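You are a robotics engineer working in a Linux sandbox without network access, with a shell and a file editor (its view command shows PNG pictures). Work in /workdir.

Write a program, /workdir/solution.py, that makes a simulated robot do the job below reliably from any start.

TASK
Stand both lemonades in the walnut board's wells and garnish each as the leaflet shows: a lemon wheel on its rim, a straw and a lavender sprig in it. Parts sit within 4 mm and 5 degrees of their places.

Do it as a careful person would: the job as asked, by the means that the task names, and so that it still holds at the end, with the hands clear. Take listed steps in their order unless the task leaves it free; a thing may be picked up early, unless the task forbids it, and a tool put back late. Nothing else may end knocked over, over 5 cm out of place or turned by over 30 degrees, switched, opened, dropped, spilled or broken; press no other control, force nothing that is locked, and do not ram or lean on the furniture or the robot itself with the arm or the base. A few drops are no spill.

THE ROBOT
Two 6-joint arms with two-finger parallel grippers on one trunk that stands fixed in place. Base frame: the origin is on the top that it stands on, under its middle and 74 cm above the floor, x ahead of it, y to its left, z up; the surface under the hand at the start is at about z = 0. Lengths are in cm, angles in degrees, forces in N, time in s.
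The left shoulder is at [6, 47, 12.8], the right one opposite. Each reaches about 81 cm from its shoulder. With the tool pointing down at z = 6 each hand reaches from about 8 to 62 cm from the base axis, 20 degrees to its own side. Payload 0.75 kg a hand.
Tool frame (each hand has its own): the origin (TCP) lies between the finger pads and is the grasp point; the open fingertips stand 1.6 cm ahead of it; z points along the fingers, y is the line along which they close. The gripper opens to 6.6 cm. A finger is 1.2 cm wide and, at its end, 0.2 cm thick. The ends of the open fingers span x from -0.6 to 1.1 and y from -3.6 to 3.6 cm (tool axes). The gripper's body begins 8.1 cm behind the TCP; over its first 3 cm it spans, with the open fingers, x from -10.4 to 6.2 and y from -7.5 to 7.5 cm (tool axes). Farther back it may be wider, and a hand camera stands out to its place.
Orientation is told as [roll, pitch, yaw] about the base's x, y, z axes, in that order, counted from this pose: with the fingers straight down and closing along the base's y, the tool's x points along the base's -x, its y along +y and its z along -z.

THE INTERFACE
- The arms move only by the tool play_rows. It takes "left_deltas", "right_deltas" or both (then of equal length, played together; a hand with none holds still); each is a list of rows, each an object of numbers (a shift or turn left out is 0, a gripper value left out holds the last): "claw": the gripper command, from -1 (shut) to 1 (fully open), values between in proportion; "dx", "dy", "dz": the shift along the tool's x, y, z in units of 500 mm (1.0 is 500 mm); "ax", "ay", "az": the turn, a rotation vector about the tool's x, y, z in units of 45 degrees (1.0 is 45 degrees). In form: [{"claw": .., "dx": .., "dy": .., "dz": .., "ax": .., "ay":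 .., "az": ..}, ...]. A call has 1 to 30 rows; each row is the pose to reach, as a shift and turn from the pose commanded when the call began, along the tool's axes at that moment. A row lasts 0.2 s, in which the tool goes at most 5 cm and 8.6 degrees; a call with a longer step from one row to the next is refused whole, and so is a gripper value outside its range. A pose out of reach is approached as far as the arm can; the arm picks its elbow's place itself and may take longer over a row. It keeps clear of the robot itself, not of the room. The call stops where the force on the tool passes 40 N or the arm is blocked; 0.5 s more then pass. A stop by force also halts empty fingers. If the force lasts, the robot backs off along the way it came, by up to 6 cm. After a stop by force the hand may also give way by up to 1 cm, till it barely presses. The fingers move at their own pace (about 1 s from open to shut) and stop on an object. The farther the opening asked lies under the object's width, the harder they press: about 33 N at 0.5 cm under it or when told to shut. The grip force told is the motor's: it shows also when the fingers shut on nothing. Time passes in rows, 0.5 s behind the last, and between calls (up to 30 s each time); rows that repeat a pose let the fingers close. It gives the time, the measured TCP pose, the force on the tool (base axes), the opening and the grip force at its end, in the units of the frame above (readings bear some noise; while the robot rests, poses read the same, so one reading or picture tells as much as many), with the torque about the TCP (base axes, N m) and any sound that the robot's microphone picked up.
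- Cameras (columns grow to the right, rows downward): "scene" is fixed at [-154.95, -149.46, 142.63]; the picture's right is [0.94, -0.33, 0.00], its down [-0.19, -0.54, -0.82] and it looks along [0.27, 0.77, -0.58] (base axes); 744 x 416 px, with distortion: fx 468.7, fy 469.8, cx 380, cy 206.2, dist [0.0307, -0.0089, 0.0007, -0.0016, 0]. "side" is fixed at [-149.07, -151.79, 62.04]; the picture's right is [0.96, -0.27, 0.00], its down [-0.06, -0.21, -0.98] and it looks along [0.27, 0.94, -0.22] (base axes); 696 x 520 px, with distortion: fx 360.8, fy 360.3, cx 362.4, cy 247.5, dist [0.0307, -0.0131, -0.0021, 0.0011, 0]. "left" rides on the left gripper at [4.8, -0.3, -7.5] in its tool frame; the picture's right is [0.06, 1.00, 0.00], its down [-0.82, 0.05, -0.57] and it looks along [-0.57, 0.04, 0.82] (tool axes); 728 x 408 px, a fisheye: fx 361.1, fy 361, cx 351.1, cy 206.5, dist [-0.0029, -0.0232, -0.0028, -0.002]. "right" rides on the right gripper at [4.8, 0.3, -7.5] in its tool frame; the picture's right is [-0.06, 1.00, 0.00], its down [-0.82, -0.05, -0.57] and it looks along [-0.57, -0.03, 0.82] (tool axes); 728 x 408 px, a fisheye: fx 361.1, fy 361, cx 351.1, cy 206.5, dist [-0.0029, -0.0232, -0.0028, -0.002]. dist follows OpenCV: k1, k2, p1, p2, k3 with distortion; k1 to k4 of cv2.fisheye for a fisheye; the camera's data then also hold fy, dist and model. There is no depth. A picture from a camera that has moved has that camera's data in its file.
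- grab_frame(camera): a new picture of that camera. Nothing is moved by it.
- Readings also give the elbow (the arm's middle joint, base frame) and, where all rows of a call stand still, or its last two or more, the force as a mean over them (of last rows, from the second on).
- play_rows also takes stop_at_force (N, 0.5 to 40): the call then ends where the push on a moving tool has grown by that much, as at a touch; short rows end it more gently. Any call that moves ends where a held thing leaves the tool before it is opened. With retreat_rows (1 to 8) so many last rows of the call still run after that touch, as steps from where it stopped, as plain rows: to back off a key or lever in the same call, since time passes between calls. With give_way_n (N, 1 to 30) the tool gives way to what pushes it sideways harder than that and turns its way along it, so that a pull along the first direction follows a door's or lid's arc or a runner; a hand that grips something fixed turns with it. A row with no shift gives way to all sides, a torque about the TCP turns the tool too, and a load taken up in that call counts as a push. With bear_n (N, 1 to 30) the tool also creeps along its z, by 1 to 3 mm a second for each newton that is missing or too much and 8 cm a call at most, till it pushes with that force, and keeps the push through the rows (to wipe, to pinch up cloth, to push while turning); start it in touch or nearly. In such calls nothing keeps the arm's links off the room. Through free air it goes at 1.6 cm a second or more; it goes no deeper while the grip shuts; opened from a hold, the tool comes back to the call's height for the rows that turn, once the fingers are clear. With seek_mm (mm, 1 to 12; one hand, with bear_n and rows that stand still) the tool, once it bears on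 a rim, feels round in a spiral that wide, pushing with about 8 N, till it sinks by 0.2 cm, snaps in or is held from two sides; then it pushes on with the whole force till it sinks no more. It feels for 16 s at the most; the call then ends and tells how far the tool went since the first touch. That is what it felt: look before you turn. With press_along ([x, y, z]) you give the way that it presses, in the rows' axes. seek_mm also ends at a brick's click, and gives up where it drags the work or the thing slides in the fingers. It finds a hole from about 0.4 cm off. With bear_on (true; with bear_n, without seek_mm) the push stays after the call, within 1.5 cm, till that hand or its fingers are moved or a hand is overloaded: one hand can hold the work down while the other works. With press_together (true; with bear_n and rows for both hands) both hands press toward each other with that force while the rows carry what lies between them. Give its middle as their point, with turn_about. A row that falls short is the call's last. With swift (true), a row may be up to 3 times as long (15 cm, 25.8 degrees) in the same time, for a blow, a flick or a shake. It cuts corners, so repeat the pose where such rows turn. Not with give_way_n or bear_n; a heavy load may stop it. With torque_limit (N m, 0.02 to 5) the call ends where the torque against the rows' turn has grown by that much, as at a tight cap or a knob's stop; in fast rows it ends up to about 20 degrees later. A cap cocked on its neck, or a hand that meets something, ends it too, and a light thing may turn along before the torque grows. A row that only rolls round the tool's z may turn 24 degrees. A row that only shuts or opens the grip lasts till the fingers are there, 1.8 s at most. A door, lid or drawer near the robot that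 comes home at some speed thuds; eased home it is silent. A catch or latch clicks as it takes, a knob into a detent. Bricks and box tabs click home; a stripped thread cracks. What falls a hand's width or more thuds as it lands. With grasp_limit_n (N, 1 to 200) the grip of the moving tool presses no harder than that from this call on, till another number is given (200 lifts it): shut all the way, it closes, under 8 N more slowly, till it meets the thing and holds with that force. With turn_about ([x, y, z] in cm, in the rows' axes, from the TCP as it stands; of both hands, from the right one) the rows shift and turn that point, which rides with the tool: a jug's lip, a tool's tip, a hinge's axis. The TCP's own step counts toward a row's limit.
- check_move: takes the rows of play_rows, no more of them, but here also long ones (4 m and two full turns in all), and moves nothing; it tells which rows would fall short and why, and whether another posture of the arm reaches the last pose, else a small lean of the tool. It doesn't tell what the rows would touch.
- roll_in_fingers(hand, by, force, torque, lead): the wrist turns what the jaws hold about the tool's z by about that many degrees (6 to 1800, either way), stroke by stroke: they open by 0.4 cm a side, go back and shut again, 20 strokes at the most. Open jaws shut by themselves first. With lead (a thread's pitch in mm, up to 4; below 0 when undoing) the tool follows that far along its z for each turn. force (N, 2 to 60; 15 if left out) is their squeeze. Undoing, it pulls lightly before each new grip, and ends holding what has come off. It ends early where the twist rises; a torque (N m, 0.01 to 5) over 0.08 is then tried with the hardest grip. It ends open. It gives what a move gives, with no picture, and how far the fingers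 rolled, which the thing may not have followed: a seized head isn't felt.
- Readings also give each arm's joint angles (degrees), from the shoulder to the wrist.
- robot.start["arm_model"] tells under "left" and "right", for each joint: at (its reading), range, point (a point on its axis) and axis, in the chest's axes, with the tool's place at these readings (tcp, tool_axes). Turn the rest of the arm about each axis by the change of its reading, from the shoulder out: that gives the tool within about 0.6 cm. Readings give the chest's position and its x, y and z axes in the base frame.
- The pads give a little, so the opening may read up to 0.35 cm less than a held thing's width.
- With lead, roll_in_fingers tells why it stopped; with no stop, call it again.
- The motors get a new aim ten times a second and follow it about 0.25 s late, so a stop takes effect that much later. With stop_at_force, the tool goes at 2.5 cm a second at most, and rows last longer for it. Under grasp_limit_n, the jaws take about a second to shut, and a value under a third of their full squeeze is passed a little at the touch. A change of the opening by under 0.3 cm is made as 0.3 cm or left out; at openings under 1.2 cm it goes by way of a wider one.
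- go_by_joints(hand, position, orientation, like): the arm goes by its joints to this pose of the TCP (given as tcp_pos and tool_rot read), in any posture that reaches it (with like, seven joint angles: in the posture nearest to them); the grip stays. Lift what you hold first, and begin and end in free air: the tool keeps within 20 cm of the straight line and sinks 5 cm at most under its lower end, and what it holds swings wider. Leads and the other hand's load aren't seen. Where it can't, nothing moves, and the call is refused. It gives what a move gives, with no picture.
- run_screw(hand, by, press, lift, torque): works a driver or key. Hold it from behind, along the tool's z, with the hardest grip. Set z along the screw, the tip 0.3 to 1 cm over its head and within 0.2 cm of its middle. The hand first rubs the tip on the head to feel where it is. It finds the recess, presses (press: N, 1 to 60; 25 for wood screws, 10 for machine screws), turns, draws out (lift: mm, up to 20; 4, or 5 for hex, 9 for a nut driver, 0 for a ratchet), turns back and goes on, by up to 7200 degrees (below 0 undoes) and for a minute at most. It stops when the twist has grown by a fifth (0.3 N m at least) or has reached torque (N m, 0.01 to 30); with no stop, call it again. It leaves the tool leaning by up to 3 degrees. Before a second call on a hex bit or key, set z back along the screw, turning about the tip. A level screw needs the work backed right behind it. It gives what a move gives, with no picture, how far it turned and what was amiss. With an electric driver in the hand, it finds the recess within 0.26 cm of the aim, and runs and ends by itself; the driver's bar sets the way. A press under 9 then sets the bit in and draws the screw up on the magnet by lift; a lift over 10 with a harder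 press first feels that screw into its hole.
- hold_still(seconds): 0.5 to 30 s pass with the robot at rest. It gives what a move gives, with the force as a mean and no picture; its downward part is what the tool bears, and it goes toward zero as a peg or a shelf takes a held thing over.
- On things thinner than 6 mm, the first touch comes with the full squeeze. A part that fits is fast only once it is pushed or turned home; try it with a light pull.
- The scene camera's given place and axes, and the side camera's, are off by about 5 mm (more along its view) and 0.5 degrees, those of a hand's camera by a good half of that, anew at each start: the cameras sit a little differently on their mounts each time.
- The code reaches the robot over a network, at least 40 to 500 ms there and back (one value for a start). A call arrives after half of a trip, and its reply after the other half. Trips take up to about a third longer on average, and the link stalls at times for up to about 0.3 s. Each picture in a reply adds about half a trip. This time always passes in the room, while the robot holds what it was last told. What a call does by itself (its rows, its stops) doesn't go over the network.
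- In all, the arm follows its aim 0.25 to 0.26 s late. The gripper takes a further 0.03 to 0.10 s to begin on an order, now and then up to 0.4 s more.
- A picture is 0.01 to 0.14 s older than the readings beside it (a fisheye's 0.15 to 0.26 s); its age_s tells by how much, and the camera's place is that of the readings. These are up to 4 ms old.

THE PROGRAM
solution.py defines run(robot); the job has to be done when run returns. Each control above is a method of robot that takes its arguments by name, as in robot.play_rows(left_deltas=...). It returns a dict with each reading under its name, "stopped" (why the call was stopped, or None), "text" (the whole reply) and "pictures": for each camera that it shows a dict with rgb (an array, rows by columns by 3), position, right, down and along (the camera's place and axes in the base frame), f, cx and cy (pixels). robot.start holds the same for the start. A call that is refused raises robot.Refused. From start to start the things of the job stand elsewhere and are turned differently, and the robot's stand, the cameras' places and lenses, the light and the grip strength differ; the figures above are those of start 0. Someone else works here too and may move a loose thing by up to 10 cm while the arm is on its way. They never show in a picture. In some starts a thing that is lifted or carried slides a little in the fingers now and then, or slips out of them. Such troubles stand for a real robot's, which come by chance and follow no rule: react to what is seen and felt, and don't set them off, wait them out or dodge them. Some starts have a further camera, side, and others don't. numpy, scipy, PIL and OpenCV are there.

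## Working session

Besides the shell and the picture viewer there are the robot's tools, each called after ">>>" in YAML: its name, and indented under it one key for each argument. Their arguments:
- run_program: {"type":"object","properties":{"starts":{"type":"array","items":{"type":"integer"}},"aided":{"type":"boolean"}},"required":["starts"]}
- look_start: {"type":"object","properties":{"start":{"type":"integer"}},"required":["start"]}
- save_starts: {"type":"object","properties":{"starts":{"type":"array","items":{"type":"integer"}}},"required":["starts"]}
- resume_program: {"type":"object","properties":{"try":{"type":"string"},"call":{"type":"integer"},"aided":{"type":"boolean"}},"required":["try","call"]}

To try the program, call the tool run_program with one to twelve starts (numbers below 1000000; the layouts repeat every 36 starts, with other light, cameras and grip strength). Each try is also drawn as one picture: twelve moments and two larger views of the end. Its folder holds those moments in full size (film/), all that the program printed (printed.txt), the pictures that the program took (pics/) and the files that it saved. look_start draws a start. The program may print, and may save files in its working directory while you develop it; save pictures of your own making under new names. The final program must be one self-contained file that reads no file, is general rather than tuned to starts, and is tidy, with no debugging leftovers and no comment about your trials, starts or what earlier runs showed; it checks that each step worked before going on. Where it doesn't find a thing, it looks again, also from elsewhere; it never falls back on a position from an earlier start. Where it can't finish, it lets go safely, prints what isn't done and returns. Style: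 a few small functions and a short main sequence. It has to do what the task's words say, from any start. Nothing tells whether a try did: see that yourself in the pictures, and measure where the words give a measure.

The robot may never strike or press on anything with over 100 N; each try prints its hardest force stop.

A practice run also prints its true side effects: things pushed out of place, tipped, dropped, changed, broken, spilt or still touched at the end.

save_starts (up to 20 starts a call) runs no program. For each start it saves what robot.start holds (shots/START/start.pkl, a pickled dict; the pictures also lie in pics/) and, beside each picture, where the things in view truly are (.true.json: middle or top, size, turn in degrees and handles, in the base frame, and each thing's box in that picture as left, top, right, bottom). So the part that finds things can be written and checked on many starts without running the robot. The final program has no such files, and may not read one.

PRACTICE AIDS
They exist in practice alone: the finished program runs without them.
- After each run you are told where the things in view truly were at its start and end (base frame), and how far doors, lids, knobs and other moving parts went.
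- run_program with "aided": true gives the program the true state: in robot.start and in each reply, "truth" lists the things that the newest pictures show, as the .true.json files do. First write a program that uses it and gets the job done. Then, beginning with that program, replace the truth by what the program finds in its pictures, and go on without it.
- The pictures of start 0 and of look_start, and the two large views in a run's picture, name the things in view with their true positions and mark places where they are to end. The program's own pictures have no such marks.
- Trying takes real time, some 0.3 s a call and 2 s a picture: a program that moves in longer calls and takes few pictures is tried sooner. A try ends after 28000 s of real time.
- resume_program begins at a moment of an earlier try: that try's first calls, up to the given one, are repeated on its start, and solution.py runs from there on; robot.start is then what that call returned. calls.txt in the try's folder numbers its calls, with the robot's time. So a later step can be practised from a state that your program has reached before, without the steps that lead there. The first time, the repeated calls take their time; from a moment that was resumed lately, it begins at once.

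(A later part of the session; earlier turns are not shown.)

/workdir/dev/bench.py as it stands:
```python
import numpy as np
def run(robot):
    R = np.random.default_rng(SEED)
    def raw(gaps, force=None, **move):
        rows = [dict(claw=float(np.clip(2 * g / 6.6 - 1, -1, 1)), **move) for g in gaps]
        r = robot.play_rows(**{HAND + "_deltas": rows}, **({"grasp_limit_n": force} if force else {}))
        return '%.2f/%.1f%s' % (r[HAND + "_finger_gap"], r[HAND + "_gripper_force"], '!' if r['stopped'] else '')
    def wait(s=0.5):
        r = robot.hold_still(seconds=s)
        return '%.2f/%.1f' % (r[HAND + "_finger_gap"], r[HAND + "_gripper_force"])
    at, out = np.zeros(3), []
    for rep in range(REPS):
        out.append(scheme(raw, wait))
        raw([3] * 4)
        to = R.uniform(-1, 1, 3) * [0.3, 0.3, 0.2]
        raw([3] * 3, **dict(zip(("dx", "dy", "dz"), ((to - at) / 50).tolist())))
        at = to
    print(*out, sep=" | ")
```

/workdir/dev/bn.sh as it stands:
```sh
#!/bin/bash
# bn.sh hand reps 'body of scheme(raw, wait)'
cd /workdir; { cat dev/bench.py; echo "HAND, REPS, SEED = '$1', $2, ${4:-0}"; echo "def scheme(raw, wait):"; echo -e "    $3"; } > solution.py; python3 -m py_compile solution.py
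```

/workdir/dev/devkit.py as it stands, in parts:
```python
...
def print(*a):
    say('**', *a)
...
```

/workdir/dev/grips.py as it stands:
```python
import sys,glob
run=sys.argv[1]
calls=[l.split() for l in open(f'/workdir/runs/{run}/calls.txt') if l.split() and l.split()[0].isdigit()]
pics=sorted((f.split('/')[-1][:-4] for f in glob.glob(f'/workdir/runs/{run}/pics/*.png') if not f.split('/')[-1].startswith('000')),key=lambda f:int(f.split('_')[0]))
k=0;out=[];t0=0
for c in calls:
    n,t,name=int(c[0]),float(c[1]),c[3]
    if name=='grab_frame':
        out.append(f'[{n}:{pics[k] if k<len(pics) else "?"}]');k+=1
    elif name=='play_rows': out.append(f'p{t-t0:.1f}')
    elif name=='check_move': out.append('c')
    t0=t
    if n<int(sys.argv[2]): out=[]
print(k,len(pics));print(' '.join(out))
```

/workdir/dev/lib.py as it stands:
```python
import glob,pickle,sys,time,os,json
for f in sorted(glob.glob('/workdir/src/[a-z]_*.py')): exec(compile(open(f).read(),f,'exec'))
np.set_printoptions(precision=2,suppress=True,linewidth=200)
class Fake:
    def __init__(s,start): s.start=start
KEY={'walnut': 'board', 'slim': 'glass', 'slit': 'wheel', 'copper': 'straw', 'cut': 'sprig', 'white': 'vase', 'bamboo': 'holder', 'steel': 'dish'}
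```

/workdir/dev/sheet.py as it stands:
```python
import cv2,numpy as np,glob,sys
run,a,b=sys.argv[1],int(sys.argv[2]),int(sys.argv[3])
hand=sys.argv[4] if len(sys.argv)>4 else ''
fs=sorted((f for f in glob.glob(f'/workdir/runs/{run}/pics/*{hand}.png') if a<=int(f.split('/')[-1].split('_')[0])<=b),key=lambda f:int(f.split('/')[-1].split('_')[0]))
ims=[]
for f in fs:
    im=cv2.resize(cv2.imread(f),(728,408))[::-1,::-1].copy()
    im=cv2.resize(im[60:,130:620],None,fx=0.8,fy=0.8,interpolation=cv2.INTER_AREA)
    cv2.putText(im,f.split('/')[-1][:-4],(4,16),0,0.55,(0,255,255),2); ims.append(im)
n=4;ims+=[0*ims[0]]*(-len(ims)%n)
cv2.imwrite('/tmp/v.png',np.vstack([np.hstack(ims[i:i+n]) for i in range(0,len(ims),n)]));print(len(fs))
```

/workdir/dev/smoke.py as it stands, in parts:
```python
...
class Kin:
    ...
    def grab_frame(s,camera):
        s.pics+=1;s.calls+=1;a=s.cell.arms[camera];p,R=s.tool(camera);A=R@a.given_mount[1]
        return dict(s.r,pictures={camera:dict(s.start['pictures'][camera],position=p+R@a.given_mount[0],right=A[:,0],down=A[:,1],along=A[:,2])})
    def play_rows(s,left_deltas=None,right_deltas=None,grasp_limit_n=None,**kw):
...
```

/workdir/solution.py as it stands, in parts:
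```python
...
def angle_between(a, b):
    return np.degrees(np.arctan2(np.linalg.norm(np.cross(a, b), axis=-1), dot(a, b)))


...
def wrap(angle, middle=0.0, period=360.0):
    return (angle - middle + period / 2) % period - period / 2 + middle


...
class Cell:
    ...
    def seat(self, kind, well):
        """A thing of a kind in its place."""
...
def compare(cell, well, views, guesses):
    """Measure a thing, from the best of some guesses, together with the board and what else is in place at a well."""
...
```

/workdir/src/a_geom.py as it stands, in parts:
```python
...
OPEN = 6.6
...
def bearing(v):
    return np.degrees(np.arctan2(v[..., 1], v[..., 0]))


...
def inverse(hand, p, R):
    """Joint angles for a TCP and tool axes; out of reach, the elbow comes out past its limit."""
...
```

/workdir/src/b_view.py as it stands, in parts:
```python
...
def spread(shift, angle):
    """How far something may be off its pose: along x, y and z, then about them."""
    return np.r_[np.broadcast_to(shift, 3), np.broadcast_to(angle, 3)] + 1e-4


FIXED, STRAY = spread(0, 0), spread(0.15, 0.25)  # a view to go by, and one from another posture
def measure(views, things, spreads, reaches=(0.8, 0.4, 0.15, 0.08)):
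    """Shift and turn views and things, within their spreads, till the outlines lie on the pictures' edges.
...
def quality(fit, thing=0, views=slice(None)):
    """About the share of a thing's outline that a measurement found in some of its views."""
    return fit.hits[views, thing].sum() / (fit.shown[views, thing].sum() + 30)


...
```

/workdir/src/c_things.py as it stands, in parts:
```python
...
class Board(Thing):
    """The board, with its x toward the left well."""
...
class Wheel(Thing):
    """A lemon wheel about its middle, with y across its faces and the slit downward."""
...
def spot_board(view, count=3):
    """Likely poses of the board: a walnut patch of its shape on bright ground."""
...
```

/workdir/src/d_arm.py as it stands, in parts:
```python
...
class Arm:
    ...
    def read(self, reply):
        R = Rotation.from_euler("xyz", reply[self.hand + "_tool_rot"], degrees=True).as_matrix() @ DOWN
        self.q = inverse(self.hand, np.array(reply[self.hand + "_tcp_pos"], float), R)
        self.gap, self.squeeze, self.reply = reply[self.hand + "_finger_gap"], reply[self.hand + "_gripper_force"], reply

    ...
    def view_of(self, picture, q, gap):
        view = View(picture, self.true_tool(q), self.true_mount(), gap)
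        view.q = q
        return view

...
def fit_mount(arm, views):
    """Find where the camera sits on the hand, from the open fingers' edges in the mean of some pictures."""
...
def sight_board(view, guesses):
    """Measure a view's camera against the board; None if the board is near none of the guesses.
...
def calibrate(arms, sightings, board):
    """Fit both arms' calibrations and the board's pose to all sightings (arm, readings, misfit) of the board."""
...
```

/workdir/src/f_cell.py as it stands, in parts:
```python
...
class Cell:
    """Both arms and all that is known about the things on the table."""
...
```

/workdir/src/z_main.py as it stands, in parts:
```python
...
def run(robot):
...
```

View /tmp/v.png

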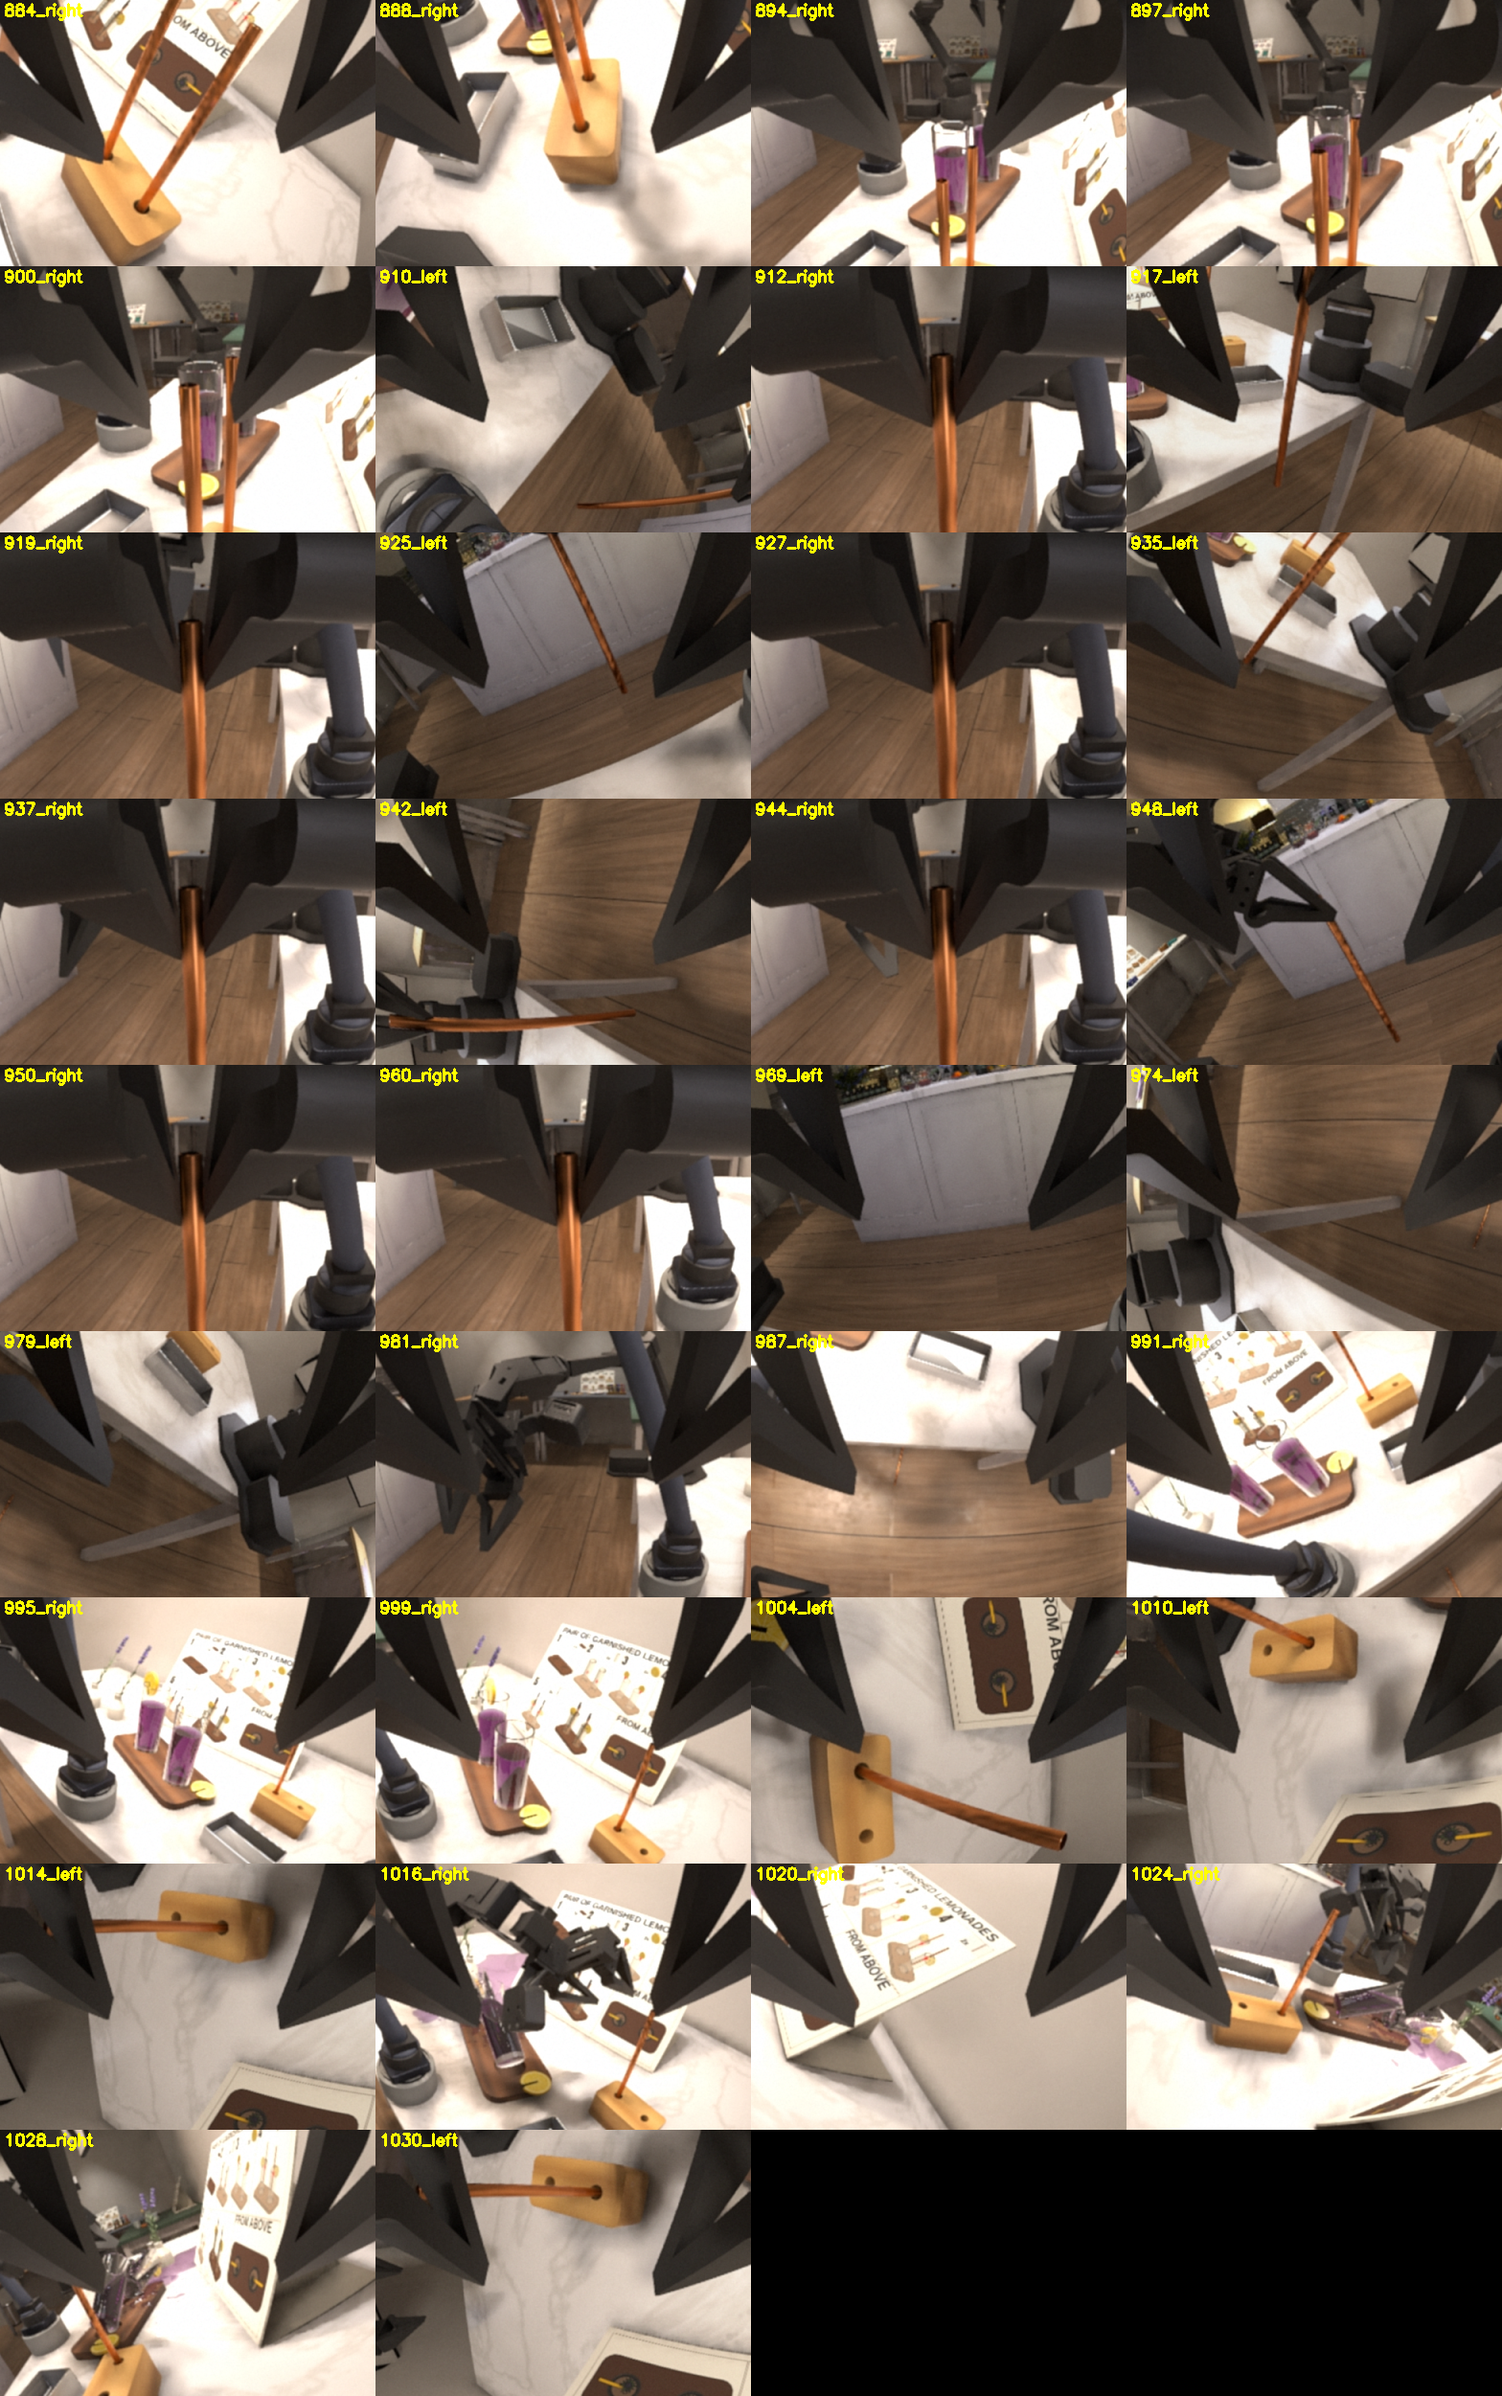

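>>> save_starts:
  starts: [58,65,61,69,59,63,64,38]

```text
shots/58: start.pkl, pics/000_scene.true.json, pics/000_right.true.json, pics/000_left.true.json, pics/000_side.true.json
shots/65: start.pkl, pics/000_scene.true.json, pics/000_right.true.json, pics/000_left.true.json, pics/000_side.true.json
shots/61: start.pkl, pics/000_scene.true.json, pics/000_right.true.json, pics/000_left.true.json, pics/000_side.true.json
shots/69: start.pkl, pics/000_scene.true.json, pics/000_right.true.json, pics/000_left.true.json, pics/000_side.true.json
shots/59: start.pkl, pics/000_scene.true.json, pics/000_right.true.json, pics/000_left.true.json, pics/000_side.true.json
shots/63: start.pkl, pics/000_scene.true.json, pics/000_right.true.json, pics/000_left.true.json, pics/000_side.true.json
shots/64: start.pkl, pics/000_scene.true.json, pics/000_right.true.json, pics/000_left.true.json, pics/000_side.true.json
shots/38: start.pkl, pics/000_scene.true.json, pics/000_right.true.json, pics/000_left.true.json, pics/000_side.true.json
```

```bash
cd /workdir && cat src/b_view.py; cat runs/085_start58/pics/832_right.json; ls dev
```

```text
# ---------------------------------------------------------------- pictures

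# A finger in tool axes, y counted from its pad: the edges that the hand's camera sees, and its hull.
FINGER_EDGES = np.array([[1.71, 2.17, -2.78], [0.86, 0.03, 1.70], [-0.13, -0.01, 1.58], [-2.42, 0.64, -4.70]])
FINGER_HULL = np.vstack([FINGER_EDGES, [[2.3, 2.7, -5.0], [2.15, 2.65, -3.5], [2.15, 0.6, -3.5], [1.8, 3.2, -6.5],
                                        [-2.9, 0.7, -6.2], [-2.0, 3.4, -7.0], [1.5, 0.6, -7.0]]])
# Hues as ranges of log(red / green) and of log(green / blue) in white light.
HUES = {"walnut": (0.12, 0.55, 0.05, 0.5), "lemon": (-0.1, 0.25, 0.55, 3.0), "copper": (0.32, 0.9, 0.3, 1.3),
        "drink": (0.18, 1.0, -1.0, -0.15), "bloom": (-0.05, 0.32, -1.0, -0.15), "leaf": (-0.6, -0.03, 0.08, 0.9)}


def finger_points(points, gap):
    """Points of both fingers at an opening."""
    return ((points + Y * gap / 2) * np.array([[[1, 1, 1]], [[1, -1, 1]]])).reshape(-1, 3)


def sample(image, pixels):
    return map_coordinates(image, [pixels[..., 1], pixels[..., 0]], order=1, mode="nearest")


class View(Camera):
    """A hand camera's picture with its colour maps and the part of it that the fingers leave free."""
    lag = np.zeros(6)  # how far the thing to be measured was off its present pose when the picture was taken

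    def __init__(self, picture, tool, mount, gap):
        super().__init__(picture, *mount)
        hidden = np.zeros(self.size[::-1], np.uint8)
        for hull in finger_points(FINGER_HULL, gap).reshape(2, -1, 3):
            pixels = self.pixels(np.linspace(hull[:, None], hull[None], 5).reshape(-1, 3))
            cv2.fillConvexPoly(hidden, cv2.convexHull(pixels.astype(np.int32)), 1)
        self.free = 1 - cv2.dilate(hidden, np.ones((7, 7)))
        self.tool, self.gap, self.p, self.R = tool, gap, tool[0] + tool[1] @ mount[0], tool[1] @ mount[1]
        rgb = picture["rgb"].astype(np.float32) + 6
        grey = (rgb.min(2) > 80) & (rgb.max(2) < np.minimum(255, 1.35 * rgb.min(2)))
        if grey.sum() > 500:
            rgb /= np.median(rgb[grey] / rgb[grey].mean(1, keepdims=True), 0)
        red, green, blue = np.log(cv2.GaussianBlur(rgb, (0, 0), 0.7)).transpose(2, 0, 1)
        self.maps = {"light": np.log(rgb.mean(2)), "blue": rgb[..., 2] / 255, "red": red - green, "yellow": green - blue}

    def at(self, name, pixels):
        if name in self.maps:
            return sample(self.maps[name], pixels)
        red, yellow = self.at("red", pixels), self.at("yellow", pixels)
        if name == "warm":
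            return red + yellow
        limits = HUES[name]
        inside = np.min([red - limits[0], limits[1] - red, yellow - limits[2], limits[3] - yellow], 0)
        return np.clip(0.5 + inside / 0.1, 0, 1)

    def shows(self, pixels):
        return self.holds(pixels) & (sample(self.free, pixels) > 0)

    def moved(self, change):
        """This view with the camera shifted and turned about the TCP."""
        other, D, (p, R) = copy(self), turn(change[3:]), self.tool
        other.tool, other.p, other.R = (p + change[:3], D @ R), p + change[:3] + D @ (self.p - p), D @ self.R
        return other


def probe(view, thing, curve, steps):
    """Look across one curve of a thing's outline.

    Gives, for its points in view: where they are, how their pixels move across the curve with them,
    the curve's normals in the picture, and how much each step along these looks like the edge.
    """
    points, along, outward, response = curve
    points = thing.place(points)
    shown = view.shows(view.pixels(points))
    points, along, outward = points[shown], along[shown] @ thing.R.T, outward[shown] @ thing.R.T
    pixels = view.pixels(points)
    slopes = (view.pixels(points[:, None] + 0.01 * np.eye(3)) - pixels[:, None]) / 0.01
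    normals = unit(np.einsum("ni,nij->nj", along, slopes))[:, ::-1] * [1, -1]
    normals *= np.sign(np.einsum("ni,nij,nj->n", outward, slopes, normals))[:, None]
    slopes = dot(slopes, normals[:, None])

    def spots(offset):
        return pixels[:, None] + (steps + offset)[..., None] * normals[:, None]

    strength = response(lambda name, d=0: view.at(name, spots(d)), np.linalg.norm(slopes, axis=1, keepdims=True))
    return points, slopes, normals, np.maximum(strength, 0) * view.shows(spots(0))


def find_edges(view, thing, reach):
    """Seek a thing's outline in a picture, within reach of where it ought to be.

    Gives the outline's points in view, their slopes, how many pixels outward their edges lie
    (nan where there is none), and the number of each point's curve.
    """
    steps = np.linspace(-1, 1, 49) * max(2.5, reach * view.focal[0] / np.linalg.norm(thing.p - view.p))
    parts = [probe(view, thing, curve, steps) for curve in thing.outline(thing.local(view.p))]
    points, slopes, normals, strength = map(np.concatenate, zip(*parts))
    strength = gaussian_filter1d(strength, max(0.5, 0.4 / (steps[1] - steps[0])), axis=1)
    crests = np.sqrt(np.minimum(strength, 4)) * (strength > 1) * (strength == maximum_filter1d(strength, 3, axis=1))
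    crests[:, [0, -1]] = 0
    shifts = (np.linspace(0, 1, 9)[:, None, None] * ring(32)[:, :2]).reshape(-1, 2)
    index = np.rint((normals @ shifts.T + 1) * 24).astype(int)
    votes = np.take_along_axis(gaussian_filter1d(crests, 2.5, axis=1), index, 1).sum(0) * (1 - 0.3 * dot(shifts, shifts))
    crests *= np.exp(-((np.arange(49) - index[:, [np.argmax(votes)]]) / 14) ** 2)
    gaps = np.where(crests.max(1) > 0.05, steps[np.argmax(crests, 1)], np.nan)
    return points, slopes, gaps, np.repeat(range(len(parts)), [len(part[0]) for part in parts])


def spread(shift, angle):
    """How far something may be off its pose: along x, y and z, then about them."""
    return np.r_[np.broadcast_to(shift, 3), np.broadcast_to(angle, 3)] + 1e-4


FIXED, STRAY = spread(0, 0), spread(0.15, 0.25)  # a view to go by, and one from another posture


def measure(views, things, spreads, reaches=(0.8, 0.4, 0.15, 0.08)):
    """Shift and turn views and things, within their spreads, till the outlines lie on the pictures' edges.

    The result has the moved views and things, their covariance, and for each view and thing how many
    points of the outline are in view (shown) and how many lie on an edge (hits).
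    """
    n, spreads = len(views), np.concatenate(spreads)
    x = np.zeros(len(spreads))
    for reach in reaches:
        moved = [item.moved(change) for item, change in zip([*views, *things], x.reshape(-1, 6))]
        rows, notes = [], []
        for i, j in product(range(n), range(n, len(moved))):
            points, slopes, gaps, curves = find_edges(moved[i], moved[j].moved(moved[i].lag * (j == n)), reach)
            row = np.zeros((len(points), len(moved), 6))
            for k, centre, sign in ((i, moved[i].tool[0], -1), (j, moved[j].p, 1)):
                row[:, k] = sign * np.c_[slopes, np.radians(np.cross(points - centre, slopes))]
            pair, scale = i * len(things) + j - n, np.linalg.norm(slopes, axis=1)
            rows.append(row.reshape(len(points), len(x)))
            notes.append(np.c_[gaps, np.hypot(0.4, moved[j].FUZZ * scale), 0.2 * reach * scale, 10 * pair + curves])
        gaps, error, slack, curves = np.vstack(notes).T
        found, pairs = ~np.isnan(gaps), (curves // 10).astype(int)
        step, covariance, misses = solve(np.vstack(rows)[found], gaps[found], error[found], slack[found],
                                         curves[found], x, spreads)
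        x = x + step
    moved = [item.moved(change) for item, change in zip([*views, *things], x.reshape(-1, 6))]
    shown, hits = (np.bincount(chosen, minlength=n * len(things)).reshape(n, -1)
                   for chosen in (pairs, pairs[found][np.abs(misses) < 2 * error[found]]))
    return SimpleNamespace(views=moved[:n], things=moved[n:], covariance=covariance, shown=shown, hits=hits)


def quality(fit, thing=0, views=slice(None)):
    """About the share of a thing's outline that a measurement found in some of its views."""
    return fit.hits[views, thing].sum() / (fit.shown[views, thing].sum() + 30)


def solve(slopes, gaps, error, slack, curves, x, spreads):
    """One robust step of measure. Blur and glare may make each curve as a whole seem a little wider or thinner."""
    member = curves[:, None] == np.unique(curves)
    A, prior = np.c_[slopes, member], np.r_[spreads, np.full(member.shape[1], 0.5)] ** -2
    x, misses = np.pad(x, (0, member.shape[1])), np.zeros(len(gaps))
    trust = 1 / (error ** 2 * np.maximum(1, member @ member.sum(0) / 20))
    for _ in range(6):
        weight = trust / (1 + (misses / np.maximum(error, slack)) ** 2) ** 1.5
        covariance = np.linalg.inv(A.T * weight @ A + np.diag(prior))
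        step = covariance @ (A.T @ (weight * gaps) - prior * x)
        misses = gaps - A @ step
    return step[:len(spreads)], covariance[:len(spreads), :len(spreads)], misses


def grid(low, high, step):
    return np.stack(np.meshgrid(*(np.arange(a, b, step) for a, b in zip(low, high)), indexing="ij"), -1)


def peaks(score, cells, count, apart):
    """The best cells of a score, no two of them close together."""
    score, cells, best = score.ravel().copy(), cells.reshape(score.size, -1), []
    while len(best) < count and score.max() > 0:
        best.append(cells[np.argmax(score)])
        score[np.linalg.norm(cells[:, :2] - best[-1][:2], axis=1) < apart] = 0
    return best
{"position": [3.22, -19.92, 43.88], "right": [-0.0979, -0.9719, -0.2144], "down": [-0.9951, 0.0924, 0.0357], "along": [-0.0149, 0.2168, -0.9761], "f": 361.1, "cx": 351.1, "cy": 206.5, "fy": 361.0, "dist": [-0.0029, -0.0232, -0.0028, -0.002], "model": "fisheye", "age_s": 0.206}ba_fit.py
ba_lens.py
ba_match.py
bench.py
bench2.py
bench3.py
bn.sh
cache.py
data.py
devkit.py
ex_body.py
ex_fric.py
grips.py
heads.py
judge.py
lab1.py
lab10.py
lab2.py
lab3.py
lab4.py
lab5.py
lab6.py
lab7.py
lab8.py
lab9.py
lib.py
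mk.sh
mkrel.py
rec.py
sheet.py
smoke.py
story.py
strip.py
sub.py
t_alpha.py
t_alpha2.py
t_alpha3.py
t_body.py
t_body2.py
t_body3.py
t_body4.py
t_body5.py
t_cmp.py
t_dirs.py
t_falls.py
t_grasp.py
t_head.py
t_insp.py
t_lean.py
t_play.py
t_rel.py
t_rel2.py
t_side.py
t_side2.py
t_station.py
t_survey.py
tol.py
tools_layout.py
zoomw.py
```

```bash
cd /workdir && cat > dev/offline.py <<'E'
"""Rebuild a calibrated Cell from the pictures of a plain run: cell, V = load(RUN); V(n, gap) -> View"""
exec(open('/workdir/dev/lib.py').read())
def load(run):
    n=run.split('start')[1];cell=Cell(Fake(pickle.load(open(f'/workdir/shots/{n}/start.pkl','rb'))))
    files={int(f.split('/')[-1].split('_')[0]):f for f in glob.glob(f'/workdir/runs/{run}/pics/*.png') if '/000_' not in f}
    def V(k,gap=OPEN):
        f=files[k];arm=cell.arms[f[:-4].split('_')[-1]];d=json.load(open(f[:-3]+'json'));d['rgb']=cv2.imread(f)[...,::-1].copy()
        A=Rotation.from_matrix(np.array([d['right'],d['down'],d['along']]).T).as_matrix();R=A@arm.given_mount[1].T
        v=arm.view_of(d,inverse(arm.hand,np.array(d['position'])-R@arm.given_mount[0],R),gap);v.k,v.arm=k,arm;return v
    cache=f'/tmp/cal_{run}.pkl'
    if os.path.exists(cache): state=pickle.load(open(cache,'rb'))
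    else:
        sightings=[];views={h:[] for h in cell.arms}
        for k in sorted(files):
            v=V(k);arm=v.arm
            if len(sightings)>=18: break
            s=sight_board(v,([cell.board]+spot_board(v,1)) if views[arm.hand] else spot_board(v));views[arm.hand].append(v)
            if s:
                sightings.append((arm,v.q,s[1]));fit_mount(arm,views[arm.hand]);cell.board=calibrate(list(cell.arms.values()),sightings,cell.board or s[0])
        state=dict(board=(cell.board.p,cell.board.R),**{h:(a.calibration,a.mount) for h,a in cell.arms.items()});pickle.dump(state,open(cache,'wb'))
    cell.board=Board(*state['board'])
    for h,a in cell.arms.items(): a.calibration,a.mount=state[h]
    V.keys=sorted(files)
    return cell,V
E
cat > /tmp/t.py <<'E'
exec(open('/workdir/dev/offline.py').read())
cell,V=load('085_start58');old=cell.board;print(old.p,bearing(old.R[:,0]))
for k in (832,867,987):
    view=V(k)
    for guess in [old]+spot_board(view):
        fit=measure([view],[guess],[STRAY,spread((2,2,0),(0,0,5))],(2,1.2,.6,.3,.2));print(k,guess.p,fit.things[0].p,'%.0f'%bearing(fit.things[0].R[:,0]),fit.hits.sum(),fit.shown.sum(),'%.2f'%quality(fit))
E
python3 /tmp/t.py; python3 -c "
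import cv2,numpy as np
cv2.imwrite('/tmp/v.png',np.hstack([cv2.imread(f'/workdir/runs/085_start58/pics/{k}_right.png') for k in (832,867)]))"
```

```text
[18.61 -1.02 -0.  ] 70.3096808935467
832 [18.61 -1.02 -0.  ] [18.46 -0.74 -0.  ] 70 96 173 0.47
832 [ 31.  -28.5   0. ] [ 31.47 -29.09  -0.  ] 170 42 51 0.52
832 [18.5 -0.5  0. ] [18.46 -0.73 -0.  ] 70 96 173 0.47
832 [ 28.  -32.5   0. ] [ 31.4  -29.25  -0.  ] 169 42 51 0.52
867 [18.61 -1.02 -0.  ] [18.7  -1.75 -0.  ] 62 17 35 0.26
867 [-10. -14.   0.] [-10.92 -13.47  -0.  ] 90 37 71 0.37
867 [-10.  -9.   0.] [-10.89 -12.07  -0.  ] 90 31 68 0.32
867 [-10.  -4.   0.] [-10.87  -7.89  -0.  ] 90 26 53 0.31
987 [18.61 -1.02 -0.  ] [18.74 -0.77 -0.  ] 70 37 65 0.39
987 [ 30.5 -29.    0. ] [ 31.61 -29.03   0.  ] 170 38 48 0.49
987 [ 26.5 -21.5   0. ] [ 26.45 -21.57  -0.  ] 79 31 57 0.36
987 [-10.  -16.5   0. ] [-11.23 -16.19  -0.  ] 90 27 111 0.19
```

View /tmp/v.png

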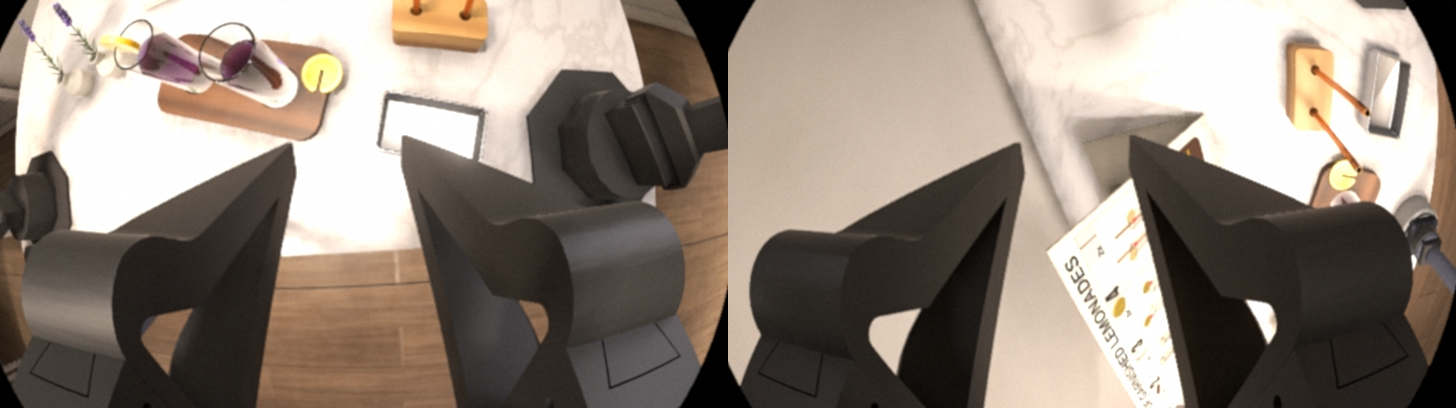

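```bash
cd /workdir && dev/bn.sh right 1 'return " ".join([raw([0]*8, 2), raw([0]*8, 4), wait(2), raw([0]*8, 5), wait(2), raw([0]*8, 6), wait(2), raw([0]*8, 8), wait(2)])' 2
```

```text
(no output)
```

>>> resume_program:
  try: "048_start48"
  call: 442

```text
start 48: the program ran to its end; ended at 822 s after 11 calls; force stops 0; side effects: none; picture: runs/087_start48/film.png
truly, at the start (base frame, cm): walnut serving board middle [17.1, 1.6, 0.9], turned -90.0 degrees; slim lemonade glass middle [7.5, 19.5, 7.5], turned -81.0 degrees; slit lemon wheel middle [10.1, -20.3, 3.2], turned 12.0 degrees; copper straw middle [25.5, -18.9, 10.6], turned -81.0 degrees; cut lavender sprig middle [27.4, 18.3, 11.2], turned -85.0 degrees; slim lemonade glass middle [17.9, 20.7, 7.5], turned -66.0 degrees; slit lemon wheel middle [11.2, -25.8, 3.2], turned 12.0 degrees; copper straw middle [26.3, -24.4, 10.6], turned -81.0 degrees; cut lavender sprig middle [25.8, 30.3, 11.2], turned -110.0 degrees; white bud vase middle [26.5, 20.7, 3.5], turned -84.0 degrees; leaflet middle [46.9, 0.6, 13.3], turned -104.0 degrees; bamboo straw holder middle [25.9, -21.6, 2.5], turned -81.0 degrees; white bud vase middle [25.5, 32.9, 3.5], turned -108.0 degrees; steel garnish dish middle [13.9, -22.4, 1.8], turned -78.0 degrees
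truly, at the end (base frame, cm): walnut serving board middle [17.1, 1.6, 0.9], turned -90.0 degrees; slim lemonade glass middle [16.9, -4.5, 8.3], turned -87.0 degrees; slit lemon wheel middle [17.2, 10.2, 15.4], turned 92.0 degrees; copper straw middle [25.5, -18.9, 10.6], turned -81.0 degrees; cut lavender sprig middle [27.1, 18.2, 11.2], turned -84.0 degrees; slim lemonade glass middle [17.2, 7.5, 8.3], turned -95.0 degrees; slit lemon wheel middle [11.2, -25.7, 3.2], turned 13.0 degrees; copper straw middle [26.3, -24.4, 10.6], turned -81.0 degrees; cut lavender sprig middle [25.9, 30.3, 11.2], turned -111.0 degrees; steel garnish dish middle [13.9, -22.4, 1.8], turned -78.0 degrees; bamboo straw holder middle [25.9, -21.6, 2.5], turned -81.0 degrees; white bud vase middle [25.5, 32.9, 3.5], turned -108.0 degrees; white bud vase middle [26.5, 20.7, 3.5], turned -84.0 degrees; leaflet middle [46.9, 0.6, 13.3], turned -104.0 degrees
0.70/2.5 0.70/3.5 0.70/2.8 0.43/6.7 0.43/6.4 0.43/6.8 0.43/6.5 0.43/6.9 0.43/7.1
```

```bash
cd /workdir && cp old/final_B.py solution.py; python3 dev/grips.py 085_start65 330 | cut -c1-7000
```

```text
275 275
p1.3 c p3.4 [334:378_left] [336:380_right] c p4.6 [340:384_left] [342:386_right] p1.5 p1.2 p1.2 p1.1 p1.2 p1.2 p1.4 p1.2 p1.2 p1.2 p1.2 p1.2 c p1.2 [358:403_left] [360:405_right] c p4.6 p4.5 [365:410_left] [367:412_right] p1.4 p1.2 p1.2 p1.2 p1.2 p1.2 p2.2 p1.3 p1.2 p2.0 c p2.6 [381:427_left] [383:429_right] c p4.6 [387:433_left] [389:435_right] p4.5 p3.0 p1.8 c p3.4 [396:442_left] c p4.3 p4.0 [401:448_left] c p3.6 [405:452_left] [407:454_right] c p3.2 p1.7 c p6.4 [414:461_right] c p3.4 [418:465_right] p3.7 c p4.2 p4.0 [424:472_right] p2.1 [427:475_right] p1.7 [430:478_right] p1.5 p1.2 p1.2 p1.2 p3.6 p2.6 c p6.2 p1.2 p1.2 c p4.4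 [444:493_left] [446:495_right] c p5.2 [450:499_left] [452:501_right] p1.6 p1.1 p1.2 p1.2 p1.2 p1.2 p1.4 p1.2 c p1.2 [464:513_left] [466:515_right] c p3.8 [470:519_left] [472:522_right] p1.5 p2.2 p1.7 c p1.2 [479:529_left] [481:531_right] c p5.0 [485:535_left] [487:537_right] p4.5 p3.0 p1.8 c p2.1 [494:544_right] c p3.4 [498:548_right] c p5.4 [502:553_right] [504:555_left] c p5.0 p1.6 c p5.2 [511:562_right] c p4.4 [515:566_right] p3.8 c p4.2 [520:571_right] p2.2 p1.2 [524:575_right] p1.8 [527:578_right] p1.7 p1.2 p1.2 p1.1 p3.4 p3.2 c p5.8 p1.6 p1.2 c p3.3 [541:593_left] [543:595_right] c p5.4 [547:599_left] [549:601_right] c p5.2 p5.1 [554:607_left] [556:609_right] c p2.6 [560:613_left] [562:615_right] c p5.4 p5.2 [567:620_left] [569:622_right] c p3.8 p3.8 [574:627_left] [576:629_right] c p4.6 p3.6 p2.2 p1.2 p5.8 p1.2 p3.0 p3.0 p3.0 [588:642_right] p4.6 p2.9 p2.0 c p4.2 [595:649_left] c p3.2 [599:653_left] c p4.0 p4.0 [604:658_left] [606:661_right] c p4.6 p4.6 p1.4 c p5.4 [614:669_right] c p3.0 [618:673_right] p2.1 c p3.0 [623:678_right] p2.2 [626:681_right] p1.7 [629:684_right] p1.5 p1.2 p1.2 p1.2 p2.8 p3.2 c p4.6 p1.7 p1.2 c p5.2 [643:699_left] [645:701_right] c p5.9 [649:705_left] [651:707_right] c p4.6 p4.6 [656:712_left] [658:714_right] c p4.1 [662:718_left] [664:720_right] c p5.2 [668:724_left] [670:726_right] c p6.4 [674:731_left] [676:733_right] c p3.4 p3.6 p2.2 p1.2 p5.6 p2.4 p2.4 p2.6 [687:744_right] p4.6 p3.2 p1.7 c p4.2 [694:751_left] c p5.0 [698:755_left] c p5.4 p5.2 [703:761_left] [705:763_right] c p3.2 p1.5 c p4.2 [712:770_left] c p4.6 [716:774_left] p1.9 c p4.0 [721:779_left] p2.3 [724:782_left] p1.7 [727:785_left] p1.8 p2.8 p4.2 c p5.6 p1.7 p1.2 c p3.4 [738:797_right] [740:799_left] c p5.0 [744:803_right] [746:805_left] c p2.6 [750:809_right] [752:811_left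] c p2.3 [756:815_right] [758:817_left] c p4.7 p4.7 [763:822_right] [765:824_left] c p4.8 [769:828_right] [771:830_left] c p2.6 p3.4 p2.4 p1.4 p1.2 p5.6 p1.3 p2.6 [782:842_left] p1.7 [785:845_left] p2.3 [788:848_left] p4.3 p3.0 p1.8 c p4.0 [795:855_right] c p4.2 p4.2 [800:860_right] c p3.6 [804:864_right] [806:866_left] c p3.4 [810:870_right] c p6.4 [814:874_right] c p5.6 [818:878_right] c p4.0 p3.8 c p3.7 p1.6 c p3.0 [828:889_right] c p4.4 [832:893_right] p1.9 c p5.1 [837:898_right] p2.1 [840:901_right] p1.7 [843:904_right] p1.5 p1.2 p1.2 p1.2 p2.8 p6.2 c p3.7 [853:914_left] [855:916_right] c p4.6 [859:920_left] [861:922_right] c p4.0 [865:927_left] [867:929_right] [869:931_right] c p1.2 [873:935_left] [875:937_right] c p3.8 p3.8 [880:942_left] [882:944_right] c p3.1 [886:948_left] [888:950_right] c p3.6 p1.4 c p1.6 [895:957_left] [897:959_right] c p3.8 [901:963_left] [903:965_right] p1.9 c p2.5 [908:970_left] p2.1 p1.4 [912:974_left] p1.8 [915:977_left] p1.8 p1.1 p1.2 p1.2 p2.8 p6.2 c p4.4 p1.8 c p6.4 [928:991_right] [930:993_left] c p6.2 [934:997_right] [936:999_left] c p5.4 [940:1003_right] [942:1005_left] c p4.0 [946:1009_right] [948:1011_left] c p4.0 p3.8 [953:1016_right] [955:1018_left] c p3.2 [959:1022_right] [961:1024_left] c p4.6 p3.3 p2.2 p1.2 p5.8 p1.2 p3.0 [971:1034_left] p4.4 p3.0 p1.8 c p4.5 [978:1042_left] [980:1044_right] c p4.7 p4.6 [985:1049_left] [987:1051_right] c p4.6 p4.5 [992:1056_left] [994:1058_right] [996:1060_right] c p4.2 c p5.6 p1.9 c p5.2 [1005:1069_left] [1007:1071_right] c p5.8 [1011:1075_left] [1013:1077_right] c p3.0 [1017:1081_left] [1019:1083_right] c p5.8 [1023:1088_left] [1025:1090_right] c p6.2 p6.2 [1030:1095_left] [1032:1097_right] c p6.1 [1036:1101_left] [1038:1103_right] c p4.3 p3.6 p2.2 p1.2 p5.6 p1.2 p2.4 p2.6 [1049:1114_right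] p1.6 [1052:1117_right] p2.3 [1055:1120_right] p4.1 p3.0 p2.0 c p5.4 [1062:1127_left] c p6.0 [1066:1131_left] c p4.2 p4.2 [1071:1137_left] [1073:1139_right] c p3.4 p1.5 c p3.4 [1080:1146_left] c p4.6 [1084:1150_left] p1.9 c p2.4 [1089:1155_left] p2.1 [1092:1158_left] p1.7 [1095:1161_left] p1.7 p2.6 p4.2 c p4.0 p4.0 p1.8 c p4.4 [1106:1172_right] [1108:1174_left] c p4.8 [1112:1178_right] [1114:1180_left] c p4.4 p4.2 [1119:1185_right] [1121:1187_left] c p5.0 [1125:1191_right] [1127:1194_left] c p4.5 p4.4 [1132:1199_right] [1134:1201_left] c p5.2 [1138:1205_right] [1140:1207_left] c p4.2 p3.6 p2.2 p1.1 p5.6 p2.2 [1149:1216_left] p1.7 [1152:1219_left] p2.5 [1155:1222_left] p4.5 p3.0 p1.8 c p3.8 [1162:1229_right] c p4.4 p4.2 [1167:1234_right] c p2.2 [1171:1238_right] [1173:1240_left] c p3.4 [1177:1244_right] c p4.8 p4.8 [1182:1250_right] c p4.9 [1186:1254_right] [1188:1256_left] c p2.6 [1192:1260_left] c p4.6 p4.4 [1197:1265_left] c p3.8 [1201:1269_left] [1203:1271_right] c p4.2 p4.0 c p3.4
```

```bash
cd /workdir && cat > dev/bench4.py <<'E'
import numpy as np
from scipy.spatial.transform import Rotation
def run(robot):
    R = Rotation.from_euler("xyz", robot.start["right_tool_rot"], degrees=True).as_matrix() @ np.diag([-1, 1, -1])
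    def go(rows, **k):
        r = robot.play_rows(right_deltas=rows, **k)
        print('%.2f/%.1f z%.1f %s' % (r["right_finger_gap"], r["right_gripper_force"], r["right_tcp_pos"][2], r["stopped"] or ''), end=' | ')
        return r
    def up(h): return [dict(zip(("dx", "dy", "dz"), (R[2] * h * t / 50).tolist())) for t in np.linspace(0, 1, 9)[1:]]
    go([dict(claw=-1)] * 8, grasp_limit_n=2)
    r = go(up(1.5))
    if r["right_finger_gap"] > 0.2:
        robot.grab_frame(camera="right")
        go([dict(claw=-1)] * 8, grasp_limit_n=5)
        robot.grab_frame(camera="right")
E
cp dev/bench4.py solution.py
```

```text
(no output)
```

>>> resume_program:
  try: "048_start48"
  call: 442

```text
start 48: the program ran to its end; ended at 804 s after 5 calls; force stops 0; side effects: gn wheel2 is still touched; picture: runs/088_start48/film.png
truly, at the start (base frame, cm): walnut serving board middle [17.1, 1.6, 0.9], turned -90.0 degrees; slim lemonade glass middle [7.5, 19.5, 7.5], turned -81.0 degrees; slit lemon wheel middle [10.1, -20.3, 3.2], turned 12.0 degrees; copper straw middle [25.5, -18.9, 10.6], turned -81.0 degrees; cut lavender sprig middle [27.4, 18.3, 11.2], turned -85.0 degrees; slim lemonade glass middle [17.9, 20.7, 7.5], turned -66.0 degrees; slit lemon wheel middle [11.2, -25.8, 3.2], turned 12.0 degrees; copper straw middle [26.3, -24.4, 10.6], turned -81.0 degrees; cut lavender sprig middle [25.8, 30.3, 11.2], turned -110.0 degrees; white bud vase middle [26.5, 20.7, 3.5], turned -84.0 degrees; leaflet middle [46.9, 0.6, 13.3], turned -104.0 degrees; bamboo straw holder middle [25.9, -21.6, 2.5], turned -81.0 degrees; white bud vase middle [25.5, 32.9, 3.5], turned -108.0 degrees; steel garnish dish middle [13.9, -22.4, 1.8], turned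 -78.0 degrees
truly, at the end (base frame, cm): walnut serving board middle [17.1, 1.6, 0.9], turned -90.0 degrees; slim lemonade glass middle [16.9, -4.5, 8.3], turned -87.0 degrees; slit lemon wheel middle [17.2, 10.2, 15.4], turned 92.0 degrees; copper straw middle [25.5, -18.9, 10.6], turned -81.0 degrees; cut lavender sprig middle [27.1, 18.2, 11.2], turned -84.0 degrees; slim lemonade glass middle [17.2, 7.5, 8.3], turned -95.0 degrees; slit lemon wheel middle [11.2, -25.9, 4.5], turned 13.0 degrees; copper straw middle [26.3, -24.4, 10.6], turned -81.0 degrees; cut lavender sprig middle [25.9, 30.3, 11.2], turned -111.0 degrees; steel garnish dish middle [13.9, -22.4, 1.8], turned -78.0 degrees; bamboo straw holder middle [25.9, -21.6, 2.5], turned -81.0 degrees; white bud vase middle [25.5, 32.9, 3.5], turned -108.0 degrees; white bud vase middle [26.5, 20.7, 3.5], turned -84.0 degrees; leaflet middle [46.9, 0.6, 13.3], turned -104.0 degrees
0.70/2.4 z6.2  | 0.70/3.4 z7.4  | 0.43/6.7 z7.5  |
```

```bash
cd /workdir && cp old/final_B.py solution.py; ls runs/088*/pics; cat > /tmp/t.py <<'E'
exec(open('/workdir/dev/offline.py').read())
cell,V=load('085_start65');b=cell.board;print(b.p,bearing(b.R[:,0]))
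for w in (0,1): cell.placed[Glass,w]=cell.seat(Glass,w);cell.verdicts[Glass,w]=True
def chk(ks,w,held=False):
    views=[V(k) for k in ks];g=cell.seat(Wheel,w)
    try:
        t=compare(cell,w,views,[g]);print(ks,w,'yaw %.1f tilt %.1f'%(wrap(bearing(t.R[:,0])-bearing(b.R[:,0]),0,180),angle_between(t.R[:,2],Z)),(t.p-g.p)@b.R)
    except Trouble as e: print(ks,e)
for ks in ([544,548,553,555],[751,755,761],[855,860,864],[870,874,878],[1127,1131,1137],[1229,1234,1238],[1244,1250,1254],[1260,1265,1269]): chk(ks,1)
E
python3 /tmp/t.py
```

```text
497_right.json
497_right.png
499_right.json
499_right.png
[16.19  2.35 -0.  ] 97.90439000072239
[544, 548, 553, 555] 1 yaw 0.0 tilt 1.5 [0.08 0.16 0.04]
[751, 755, 761] 1 yaw 0.6 tilt 0.5 [-0.05  0.18  0.02]
[855, 860, 864] 1 yaw -0.6 tilt 0.4 [ 0.37 -0.18  0.03]
[870, 874, 878] 1 yaw -0.2 tilt 0.4 [0.16 0.24 0.09]
[1127, 1131, 1137] 1 yaw 0.5 tilt 0.9 [-0.    0.1   0.09]
[1229, 1234, 1238] 1 yaw 1.2 tilt 0.5 [0.25 0.15 0.25]
[1244, 1250, 1254] 1 yaw 0.4 tilt 0.5 [0.05 0.43 0.17]
[1260, 1265, 1269] 1 yaw 0.2 tilt 0.3 [-0.08  0.04  0.1 ]
```

```bash
cd /workdir && cat >> /tmp/t.py <<'E'
print()
Wheel.LOOSE=spread(0.6,(0.8,0.8,8))
for ks in ([544,548,553,555],[751,755,761],[855,860,864],[870,874,878],[1127,1131,1137],[1229,1234,1238],[1244,1250,1254],[1260,1265,1269]): chk(ks,1)
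for ks in ([442,448,452,454],[649,653,658],[1244,1250,1254],[1260,1265,1269]): chk(ks,0)
E
python3 /tmp/t.py | tail -12; python3 dev/sheet.py 085_start65 513 555
```

```text
[544, 548, 553, 555] 1 yaw -0.1 tilt 1.6 [0.29 0.04 0.08]
[751, 755, 761] 1 yaw 2.7 tilt 0.6 [-0.02  0.13  0.05]
[855, 860, 864] 1 yaw -1.4 tilt 0.2 [ 0.39 -0.19  0.05]
[870, 874, 878] 1 yaw -0.7 tilt 0.3 [0.14 0.24 0.12]
[1127, 1131, 1137] 1 yaw 8.9 tilt 0.4 [-0.19  0.32  0.11]
[1229, 1234, 1238] 1 yaw 6.9 tilt 0.1 [0.13 0.15 0.21]
[1244, 1250, 1254] 1 yaw 13.3 tilt 0.4 [ 0.12  0.26 -0.26]
[1260, 1265, 1269] 1 yaw 8.3 tilt 0.6 [-0.12  0.43  0.08]
[442, 448, 452, 454] 0 yaw -1.6 tilt 0.6 [-0.13  0.24  0.02]
[649, 653, 658] 0 yaw 1.1 tilt 0.5 [-0.23  0.05  0.14]
[1244, 1250, 1254] 0 yaw 2.7 tilt 1.1 [ 0.14 -0.08  0.11]
[1260, 1265, 1269] 0 yaw 4.6 tilt 0.1 [-0.1  -0.18  0.2 ]
12
```

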